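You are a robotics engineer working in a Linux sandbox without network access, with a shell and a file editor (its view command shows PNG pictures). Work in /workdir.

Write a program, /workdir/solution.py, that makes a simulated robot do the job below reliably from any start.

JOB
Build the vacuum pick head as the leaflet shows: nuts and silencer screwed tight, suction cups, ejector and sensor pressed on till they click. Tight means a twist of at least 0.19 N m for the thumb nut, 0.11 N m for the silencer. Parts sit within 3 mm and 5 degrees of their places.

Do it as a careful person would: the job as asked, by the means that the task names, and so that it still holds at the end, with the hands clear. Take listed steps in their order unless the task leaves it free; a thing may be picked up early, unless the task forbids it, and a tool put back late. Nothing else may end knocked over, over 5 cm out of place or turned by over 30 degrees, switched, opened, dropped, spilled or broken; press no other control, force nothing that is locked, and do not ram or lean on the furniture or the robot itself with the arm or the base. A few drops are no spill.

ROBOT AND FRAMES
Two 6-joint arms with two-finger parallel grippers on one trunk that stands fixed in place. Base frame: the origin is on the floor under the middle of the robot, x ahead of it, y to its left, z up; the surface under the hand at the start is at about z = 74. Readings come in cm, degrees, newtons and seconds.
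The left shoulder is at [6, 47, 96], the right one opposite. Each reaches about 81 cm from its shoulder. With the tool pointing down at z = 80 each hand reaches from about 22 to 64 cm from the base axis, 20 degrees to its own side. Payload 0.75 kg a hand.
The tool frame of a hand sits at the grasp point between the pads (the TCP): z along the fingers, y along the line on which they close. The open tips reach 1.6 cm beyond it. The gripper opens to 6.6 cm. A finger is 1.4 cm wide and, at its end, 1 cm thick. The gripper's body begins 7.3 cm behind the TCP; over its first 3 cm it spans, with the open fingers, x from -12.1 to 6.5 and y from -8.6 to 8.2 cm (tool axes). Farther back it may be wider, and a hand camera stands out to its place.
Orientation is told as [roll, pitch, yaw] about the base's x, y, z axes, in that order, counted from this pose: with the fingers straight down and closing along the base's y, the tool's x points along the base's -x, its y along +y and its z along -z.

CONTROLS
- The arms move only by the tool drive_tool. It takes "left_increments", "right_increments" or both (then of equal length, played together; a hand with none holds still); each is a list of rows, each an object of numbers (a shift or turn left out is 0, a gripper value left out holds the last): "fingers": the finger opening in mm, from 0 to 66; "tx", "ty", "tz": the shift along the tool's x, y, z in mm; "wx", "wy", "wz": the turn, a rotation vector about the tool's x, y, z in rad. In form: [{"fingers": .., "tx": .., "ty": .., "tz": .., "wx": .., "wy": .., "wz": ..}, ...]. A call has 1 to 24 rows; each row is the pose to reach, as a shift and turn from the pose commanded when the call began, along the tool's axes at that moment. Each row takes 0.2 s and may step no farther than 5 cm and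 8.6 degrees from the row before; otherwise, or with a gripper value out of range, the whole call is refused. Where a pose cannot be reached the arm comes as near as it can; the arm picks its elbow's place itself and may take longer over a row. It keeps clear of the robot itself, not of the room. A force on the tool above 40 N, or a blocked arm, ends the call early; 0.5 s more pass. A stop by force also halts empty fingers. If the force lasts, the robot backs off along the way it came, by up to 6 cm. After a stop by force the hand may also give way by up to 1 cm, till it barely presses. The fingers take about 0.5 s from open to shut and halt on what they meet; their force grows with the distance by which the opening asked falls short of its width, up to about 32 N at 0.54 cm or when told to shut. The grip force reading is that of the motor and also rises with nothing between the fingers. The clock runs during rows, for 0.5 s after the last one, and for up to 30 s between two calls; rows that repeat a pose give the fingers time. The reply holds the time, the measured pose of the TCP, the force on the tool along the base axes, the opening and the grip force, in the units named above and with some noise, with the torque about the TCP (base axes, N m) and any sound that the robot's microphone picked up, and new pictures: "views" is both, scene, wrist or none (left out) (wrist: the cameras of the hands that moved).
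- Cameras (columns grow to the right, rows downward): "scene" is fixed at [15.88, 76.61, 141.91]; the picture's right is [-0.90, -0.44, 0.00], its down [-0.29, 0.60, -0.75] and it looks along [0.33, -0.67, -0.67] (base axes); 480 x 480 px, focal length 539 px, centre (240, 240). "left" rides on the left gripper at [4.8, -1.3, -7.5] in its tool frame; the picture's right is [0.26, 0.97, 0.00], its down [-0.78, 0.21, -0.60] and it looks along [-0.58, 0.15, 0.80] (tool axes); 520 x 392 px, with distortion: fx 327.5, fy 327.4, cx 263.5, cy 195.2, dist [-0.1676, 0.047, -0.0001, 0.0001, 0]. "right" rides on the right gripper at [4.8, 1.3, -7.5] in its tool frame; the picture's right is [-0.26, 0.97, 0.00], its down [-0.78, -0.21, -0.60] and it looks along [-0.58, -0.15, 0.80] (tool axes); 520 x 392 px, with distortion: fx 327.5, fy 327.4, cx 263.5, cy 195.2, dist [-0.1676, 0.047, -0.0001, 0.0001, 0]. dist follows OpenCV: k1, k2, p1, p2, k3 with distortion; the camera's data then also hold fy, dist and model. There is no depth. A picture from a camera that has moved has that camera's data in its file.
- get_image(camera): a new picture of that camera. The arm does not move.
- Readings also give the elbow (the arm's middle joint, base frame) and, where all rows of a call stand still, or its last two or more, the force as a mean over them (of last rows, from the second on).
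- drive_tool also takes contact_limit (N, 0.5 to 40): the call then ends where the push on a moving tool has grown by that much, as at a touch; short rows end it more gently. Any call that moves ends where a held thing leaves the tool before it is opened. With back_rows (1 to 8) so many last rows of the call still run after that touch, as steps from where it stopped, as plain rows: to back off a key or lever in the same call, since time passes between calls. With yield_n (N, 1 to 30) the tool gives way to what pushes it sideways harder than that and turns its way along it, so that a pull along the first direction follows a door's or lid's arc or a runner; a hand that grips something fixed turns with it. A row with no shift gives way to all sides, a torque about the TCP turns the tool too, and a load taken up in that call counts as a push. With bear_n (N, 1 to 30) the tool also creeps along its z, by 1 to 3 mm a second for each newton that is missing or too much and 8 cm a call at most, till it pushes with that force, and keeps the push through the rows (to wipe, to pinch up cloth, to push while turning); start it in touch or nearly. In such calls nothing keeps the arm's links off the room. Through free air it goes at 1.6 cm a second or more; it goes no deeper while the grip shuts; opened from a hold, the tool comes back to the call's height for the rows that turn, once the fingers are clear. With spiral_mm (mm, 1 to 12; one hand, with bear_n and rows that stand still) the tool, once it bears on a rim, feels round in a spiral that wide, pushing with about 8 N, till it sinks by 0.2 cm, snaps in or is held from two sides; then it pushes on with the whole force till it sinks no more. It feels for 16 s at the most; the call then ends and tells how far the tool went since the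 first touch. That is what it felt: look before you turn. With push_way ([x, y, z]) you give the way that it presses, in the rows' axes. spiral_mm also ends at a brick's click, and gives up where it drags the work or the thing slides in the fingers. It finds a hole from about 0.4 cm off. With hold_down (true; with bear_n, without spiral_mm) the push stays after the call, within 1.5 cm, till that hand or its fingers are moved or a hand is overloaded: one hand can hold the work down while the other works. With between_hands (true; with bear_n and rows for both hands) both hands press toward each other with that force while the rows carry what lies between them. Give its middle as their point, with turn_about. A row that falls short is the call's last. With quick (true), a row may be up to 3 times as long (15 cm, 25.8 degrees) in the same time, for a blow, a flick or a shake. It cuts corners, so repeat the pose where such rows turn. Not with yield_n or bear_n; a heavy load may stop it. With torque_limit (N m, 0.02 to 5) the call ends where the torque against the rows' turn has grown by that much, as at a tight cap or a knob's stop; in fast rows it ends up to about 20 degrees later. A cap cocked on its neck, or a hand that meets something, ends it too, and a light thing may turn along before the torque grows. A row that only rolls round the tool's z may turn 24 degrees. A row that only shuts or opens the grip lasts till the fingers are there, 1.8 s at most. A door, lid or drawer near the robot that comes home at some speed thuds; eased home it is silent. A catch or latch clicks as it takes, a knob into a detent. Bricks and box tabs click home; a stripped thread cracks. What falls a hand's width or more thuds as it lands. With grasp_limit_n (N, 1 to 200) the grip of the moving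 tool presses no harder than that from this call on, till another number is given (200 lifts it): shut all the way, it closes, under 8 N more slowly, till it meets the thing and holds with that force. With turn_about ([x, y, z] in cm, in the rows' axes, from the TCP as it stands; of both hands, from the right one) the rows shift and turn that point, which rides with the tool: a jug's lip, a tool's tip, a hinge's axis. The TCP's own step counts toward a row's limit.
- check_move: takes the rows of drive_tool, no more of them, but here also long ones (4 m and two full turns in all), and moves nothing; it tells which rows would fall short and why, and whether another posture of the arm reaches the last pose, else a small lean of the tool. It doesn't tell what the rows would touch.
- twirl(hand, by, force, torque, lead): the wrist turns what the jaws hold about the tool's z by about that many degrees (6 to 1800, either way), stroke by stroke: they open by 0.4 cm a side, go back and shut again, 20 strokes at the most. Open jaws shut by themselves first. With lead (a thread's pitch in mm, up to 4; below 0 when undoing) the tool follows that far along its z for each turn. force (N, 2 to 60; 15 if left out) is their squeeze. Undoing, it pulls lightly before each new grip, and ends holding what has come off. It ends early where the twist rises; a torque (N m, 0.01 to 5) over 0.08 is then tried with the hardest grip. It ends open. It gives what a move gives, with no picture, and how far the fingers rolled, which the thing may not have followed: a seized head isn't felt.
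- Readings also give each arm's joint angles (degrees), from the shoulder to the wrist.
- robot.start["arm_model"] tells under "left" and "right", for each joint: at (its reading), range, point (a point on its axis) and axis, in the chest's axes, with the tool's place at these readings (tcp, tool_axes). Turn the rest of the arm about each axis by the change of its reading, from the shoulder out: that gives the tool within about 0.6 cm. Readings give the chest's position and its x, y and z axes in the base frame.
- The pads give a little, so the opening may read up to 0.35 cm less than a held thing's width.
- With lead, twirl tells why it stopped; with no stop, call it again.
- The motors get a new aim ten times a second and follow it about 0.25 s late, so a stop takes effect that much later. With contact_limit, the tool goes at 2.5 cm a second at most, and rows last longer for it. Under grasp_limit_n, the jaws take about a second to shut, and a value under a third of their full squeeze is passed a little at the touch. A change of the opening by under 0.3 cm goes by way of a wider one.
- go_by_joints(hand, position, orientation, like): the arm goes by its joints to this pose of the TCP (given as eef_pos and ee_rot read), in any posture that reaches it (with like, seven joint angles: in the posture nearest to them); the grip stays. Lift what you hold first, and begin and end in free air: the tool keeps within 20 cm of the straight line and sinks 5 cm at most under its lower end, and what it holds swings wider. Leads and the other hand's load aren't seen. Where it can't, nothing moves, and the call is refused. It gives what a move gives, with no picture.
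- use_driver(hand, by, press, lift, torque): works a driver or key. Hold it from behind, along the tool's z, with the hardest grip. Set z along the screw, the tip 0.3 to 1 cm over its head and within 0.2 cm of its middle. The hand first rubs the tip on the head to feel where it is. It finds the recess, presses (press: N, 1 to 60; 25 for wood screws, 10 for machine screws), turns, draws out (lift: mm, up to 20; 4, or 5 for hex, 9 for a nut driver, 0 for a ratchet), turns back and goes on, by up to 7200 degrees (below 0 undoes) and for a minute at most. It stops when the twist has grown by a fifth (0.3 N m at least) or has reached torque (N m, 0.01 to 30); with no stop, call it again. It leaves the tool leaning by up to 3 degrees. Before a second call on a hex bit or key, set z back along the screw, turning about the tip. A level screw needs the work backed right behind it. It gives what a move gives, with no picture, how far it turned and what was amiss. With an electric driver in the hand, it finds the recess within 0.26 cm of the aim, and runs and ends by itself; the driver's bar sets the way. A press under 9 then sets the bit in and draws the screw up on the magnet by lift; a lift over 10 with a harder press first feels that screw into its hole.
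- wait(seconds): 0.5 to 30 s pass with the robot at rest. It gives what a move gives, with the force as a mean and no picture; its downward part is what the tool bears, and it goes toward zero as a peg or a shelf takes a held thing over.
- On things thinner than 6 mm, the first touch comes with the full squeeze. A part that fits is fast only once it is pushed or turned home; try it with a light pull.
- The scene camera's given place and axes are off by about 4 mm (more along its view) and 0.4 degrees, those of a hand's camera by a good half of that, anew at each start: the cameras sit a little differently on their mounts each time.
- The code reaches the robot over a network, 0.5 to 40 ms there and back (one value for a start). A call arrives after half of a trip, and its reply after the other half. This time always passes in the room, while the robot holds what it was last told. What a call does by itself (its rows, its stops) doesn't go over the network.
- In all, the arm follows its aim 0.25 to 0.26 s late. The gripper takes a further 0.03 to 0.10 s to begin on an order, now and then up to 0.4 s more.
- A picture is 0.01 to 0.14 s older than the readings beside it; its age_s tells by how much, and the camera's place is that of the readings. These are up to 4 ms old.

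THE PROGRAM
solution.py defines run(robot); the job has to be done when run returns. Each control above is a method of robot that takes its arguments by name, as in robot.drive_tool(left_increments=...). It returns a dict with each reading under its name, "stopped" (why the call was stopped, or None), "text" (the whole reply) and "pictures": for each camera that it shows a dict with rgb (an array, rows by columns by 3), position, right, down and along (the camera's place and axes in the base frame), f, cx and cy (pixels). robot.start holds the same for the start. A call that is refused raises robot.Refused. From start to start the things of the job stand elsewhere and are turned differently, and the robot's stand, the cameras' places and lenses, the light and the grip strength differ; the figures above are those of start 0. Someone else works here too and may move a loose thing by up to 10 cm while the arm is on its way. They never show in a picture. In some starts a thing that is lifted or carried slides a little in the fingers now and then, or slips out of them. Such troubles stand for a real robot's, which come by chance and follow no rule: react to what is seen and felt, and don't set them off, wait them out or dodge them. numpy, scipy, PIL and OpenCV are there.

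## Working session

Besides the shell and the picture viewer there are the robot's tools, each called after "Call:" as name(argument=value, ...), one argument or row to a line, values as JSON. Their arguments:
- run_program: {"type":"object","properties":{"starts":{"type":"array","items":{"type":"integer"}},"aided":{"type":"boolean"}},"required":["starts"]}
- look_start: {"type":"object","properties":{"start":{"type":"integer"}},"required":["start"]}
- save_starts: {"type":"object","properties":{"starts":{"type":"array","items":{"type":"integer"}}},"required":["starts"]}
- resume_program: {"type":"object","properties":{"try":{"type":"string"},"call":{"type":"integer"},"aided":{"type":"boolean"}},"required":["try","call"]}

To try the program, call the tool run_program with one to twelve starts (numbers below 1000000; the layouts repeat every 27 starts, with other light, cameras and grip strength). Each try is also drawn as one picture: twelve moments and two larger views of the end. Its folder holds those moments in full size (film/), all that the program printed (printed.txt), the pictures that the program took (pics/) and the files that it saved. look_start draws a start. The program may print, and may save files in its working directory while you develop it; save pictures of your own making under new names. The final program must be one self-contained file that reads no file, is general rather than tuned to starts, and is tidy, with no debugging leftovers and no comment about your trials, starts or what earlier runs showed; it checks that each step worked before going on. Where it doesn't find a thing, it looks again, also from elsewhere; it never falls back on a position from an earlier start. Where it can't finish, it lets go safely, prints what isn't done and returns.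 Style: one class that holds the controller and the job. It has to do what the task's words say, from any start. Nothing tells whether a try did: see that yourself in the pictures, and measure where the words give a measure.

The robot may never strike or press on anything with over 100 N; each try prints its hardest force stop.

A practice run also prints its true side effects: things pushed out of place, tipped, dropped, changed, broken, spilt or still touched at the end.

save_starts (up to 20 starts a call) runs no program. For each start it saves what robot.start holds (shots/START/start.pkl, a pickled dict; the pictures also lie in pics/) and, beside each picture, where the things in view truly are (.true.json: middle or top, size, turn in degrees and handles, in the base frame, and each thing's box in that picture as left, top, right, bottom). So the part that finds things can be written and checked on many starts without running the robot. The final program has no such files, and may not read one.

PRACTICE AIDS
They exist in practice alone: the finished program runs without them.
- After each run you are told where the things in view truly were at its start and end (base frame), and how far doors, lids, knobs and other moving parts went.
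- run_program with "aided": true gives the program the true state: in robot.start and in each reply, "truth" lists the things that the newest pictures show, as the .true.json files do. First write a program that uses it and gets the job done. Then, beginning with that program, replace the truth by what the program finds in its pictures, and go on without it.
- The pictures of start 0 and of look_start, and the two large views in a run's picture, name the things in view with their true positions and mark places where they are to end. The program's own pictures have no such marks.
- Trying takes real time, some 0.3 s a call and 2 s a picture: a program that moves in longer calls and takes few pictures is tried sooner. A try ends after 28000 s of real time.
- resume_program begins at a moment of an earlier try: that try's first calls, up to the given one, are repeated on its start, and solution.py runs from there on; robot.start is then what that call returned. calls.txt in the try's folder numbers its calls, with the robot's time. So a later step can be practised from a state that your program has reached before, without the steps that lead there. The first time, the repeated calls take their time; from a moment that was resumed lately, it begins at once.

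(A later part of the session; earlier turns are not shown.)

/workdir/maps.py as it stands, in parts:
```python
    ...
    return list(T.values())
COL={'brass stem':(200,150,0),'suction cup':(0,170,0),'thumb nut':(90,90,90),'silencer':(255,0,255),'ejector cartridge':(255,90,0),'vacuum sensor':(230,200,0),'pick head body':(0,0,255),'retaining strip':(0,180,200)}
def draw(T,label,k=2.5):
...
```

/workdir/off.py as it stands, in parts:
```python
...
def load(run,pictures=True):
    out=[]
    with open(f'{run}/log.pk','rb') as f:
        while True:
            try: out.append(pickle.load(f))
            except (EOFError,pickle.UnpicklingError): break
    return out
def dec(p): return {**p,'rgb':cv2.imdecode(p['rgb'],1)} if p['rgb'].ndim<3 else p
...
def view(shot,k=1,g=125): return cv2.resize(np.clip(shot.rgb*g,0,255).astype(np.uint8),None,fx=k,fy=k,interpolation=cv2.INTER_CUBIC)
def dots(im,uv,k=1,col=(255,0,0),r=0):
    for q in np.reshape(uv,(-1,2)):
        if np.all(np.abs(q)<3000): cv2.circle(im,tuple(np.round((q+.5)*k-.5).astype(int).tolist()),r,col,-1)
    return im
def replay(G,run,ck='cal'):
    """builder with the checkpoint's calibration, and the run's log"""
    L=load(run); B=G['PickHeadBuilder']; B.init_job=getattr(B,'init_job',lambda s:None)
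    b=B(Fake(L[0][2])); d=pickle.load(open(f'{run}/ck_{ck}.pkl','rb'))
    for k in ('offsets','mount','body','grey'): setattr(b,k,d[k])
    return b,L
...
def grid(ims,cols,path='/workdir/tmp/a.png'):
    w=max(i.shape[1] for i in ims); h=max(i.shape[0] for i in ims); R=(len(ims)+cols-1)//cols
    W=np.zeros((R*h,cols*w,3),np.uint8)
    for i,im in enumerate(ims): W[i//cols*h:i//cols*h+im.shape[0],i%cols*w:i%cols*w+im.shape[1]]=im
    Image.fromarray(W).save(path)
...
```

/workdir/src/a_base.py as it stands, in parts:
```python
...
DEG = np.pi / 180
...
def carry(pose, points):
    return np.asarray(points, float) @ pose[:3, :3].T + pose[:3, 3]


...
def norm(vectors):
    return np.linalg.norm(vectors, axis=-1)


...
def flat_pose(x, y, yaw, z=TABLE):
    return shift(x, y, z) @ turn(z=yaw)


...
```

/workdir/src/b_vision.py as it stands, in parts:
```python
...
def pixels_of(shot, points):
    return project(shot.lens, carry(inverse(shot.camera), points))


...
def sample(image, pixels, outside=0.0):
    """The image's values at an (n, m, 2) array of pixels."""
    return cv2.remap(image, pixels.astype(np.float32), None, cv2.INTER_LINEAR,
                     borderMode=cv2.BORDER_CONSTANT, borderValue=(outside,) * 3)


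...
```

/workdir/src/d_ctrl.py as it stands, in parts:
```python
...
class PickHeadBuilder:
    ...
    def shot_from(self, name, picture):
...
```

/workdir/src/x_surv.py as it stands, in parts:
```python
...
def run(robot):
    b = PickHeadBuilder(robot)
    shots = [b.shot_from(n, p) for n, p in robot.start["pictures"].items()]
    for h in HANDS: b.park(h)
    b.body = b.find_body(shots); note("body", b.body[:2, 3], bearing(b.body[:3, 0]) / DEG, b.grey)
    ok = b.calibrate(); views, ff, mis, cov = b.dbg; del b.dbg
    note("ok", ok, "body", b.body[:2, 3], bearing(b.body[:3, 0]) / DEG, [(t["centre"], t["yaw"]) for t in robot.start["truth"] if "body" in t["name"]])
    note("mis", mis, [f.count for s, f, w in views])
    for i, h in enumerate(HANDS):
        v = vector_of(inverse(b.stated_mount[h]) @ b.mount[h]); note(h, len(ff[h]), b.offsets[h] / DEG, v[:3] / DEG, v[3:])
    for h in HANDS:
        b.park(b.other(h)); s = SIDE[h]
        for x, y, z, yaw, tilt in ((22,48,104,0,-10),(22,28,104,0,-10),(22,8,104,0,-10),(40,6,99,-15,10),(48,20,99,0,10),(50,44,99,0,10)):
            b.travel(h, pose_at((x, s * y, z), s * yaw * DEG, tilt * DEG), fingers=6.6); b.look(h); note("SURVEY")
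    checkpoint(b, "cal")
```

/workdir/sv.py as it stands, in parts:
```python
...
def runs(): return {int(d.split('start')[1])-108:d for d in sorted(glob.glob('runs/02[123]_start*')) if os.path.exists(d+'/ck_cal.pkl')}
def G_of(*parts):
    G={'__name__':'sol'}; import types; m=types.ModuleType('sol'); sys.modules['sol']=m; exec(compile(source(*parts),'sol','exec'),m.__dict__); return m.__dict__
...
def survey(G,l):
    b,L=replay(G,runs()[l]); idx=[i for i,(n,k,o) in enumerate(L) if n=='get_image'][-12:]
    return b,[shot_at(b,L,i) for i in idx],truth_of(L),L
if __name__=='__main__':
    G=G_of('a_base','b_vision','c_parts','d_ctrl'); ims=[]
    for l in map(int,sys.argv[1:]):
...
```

View /workdir/tmp/a.png

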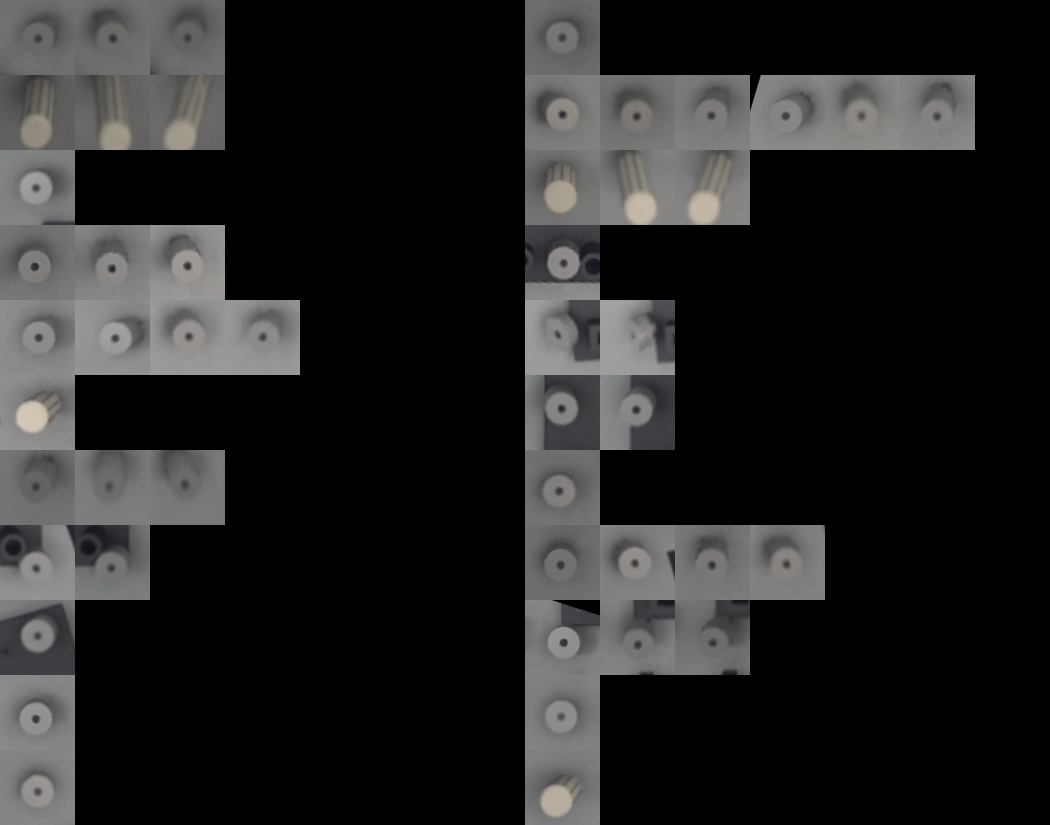

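```bash
cd /workdir
cat > t8.py <<'EOF'
from sv import *
G=G_of('a_base','b_vision','c_parts','d_ctrl'); globals().update({k:v for k,v in G.items() if k[0]!='_'})
ims=[]
b,S,T,L=survey(G,0); off=b.body[:2,3]-[t for t in T if 'body' in t['name']][0]['centre'][:2]
b2,S2,T2,L2=survey(G,3)
for nm,z,(S_,T_) in (('stem stand',75.9,(S,T)),('fitting stand',76.1,(S,T)),('strip rest',75.2,(S2,T2)),('retaining strip',76,(S,T))):
    t=[t for t in T_ if t['name']==nm][0]; P=flat_pose(*(np.array(t['centre'][:2])+off),t['yaw']*DEG,z); st=.04 if 'ret' not in nm else .06
    u,v=np.meshgrid(np.arange(-260,260)*st,np.arange(160,-160,-1)*st); pts=carry(P,np.stack([u,v,0*u],-1))
    s=min(S_,key=lambda s:norm(s.camera[:2,3]-P[:2,3])+100*(sample(s.hidden,pixels_of(s,pts),1)>0).mean())
    im=np.clip(cv2.remap(s.rgb,pixels_of(s,pts).astype(np.float32),None,cv2.INTER_CUBIC)*(190 if 'ret' not in nm else 120),0,255).astype(np.uint8)
    for a in range(-15,16):
        for c in range(-9,10): cv2.circle(im,(int(260+a/st),int(160-c/st)),2 if a%5==0 and c%5==0 else 0,(255,255,0),-1)
    ims.append(im)
# leaflet
t=[t for t in T if 'leaf' in t['name']][0]; P=flat_pose(*t['centre'][:2],t['yaw']*DEG)
s=b.shot_from('scene',dec(L[0][2]['pictures']['scene'])); im=view(s)
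for y,z,col in ((-9.65,0,(255,0,0)),(9.65,0,(0,255,0)),(0,26.5,(0,0,255)),(4.5,26.5,(255,255,0)),(9.65,26.5,(255,0,255))): dots(im,pixels_of(s,carry(P,[(x,y,z) for x in np.linspace(-21,21,40)])),1,col,1)
ims.append(im[:320])
b,L=replay(G,runs()[0]); L=load('runs/023_start133'); ims.append(np.hstack([cv2.resize(dec(p)['rgb'],(260,200)) for p in list(L[0][2]['pictures'].values())[:2]]))
grid(ims,2)
EOF
python3 t8.py
```

```text
(no output)
```

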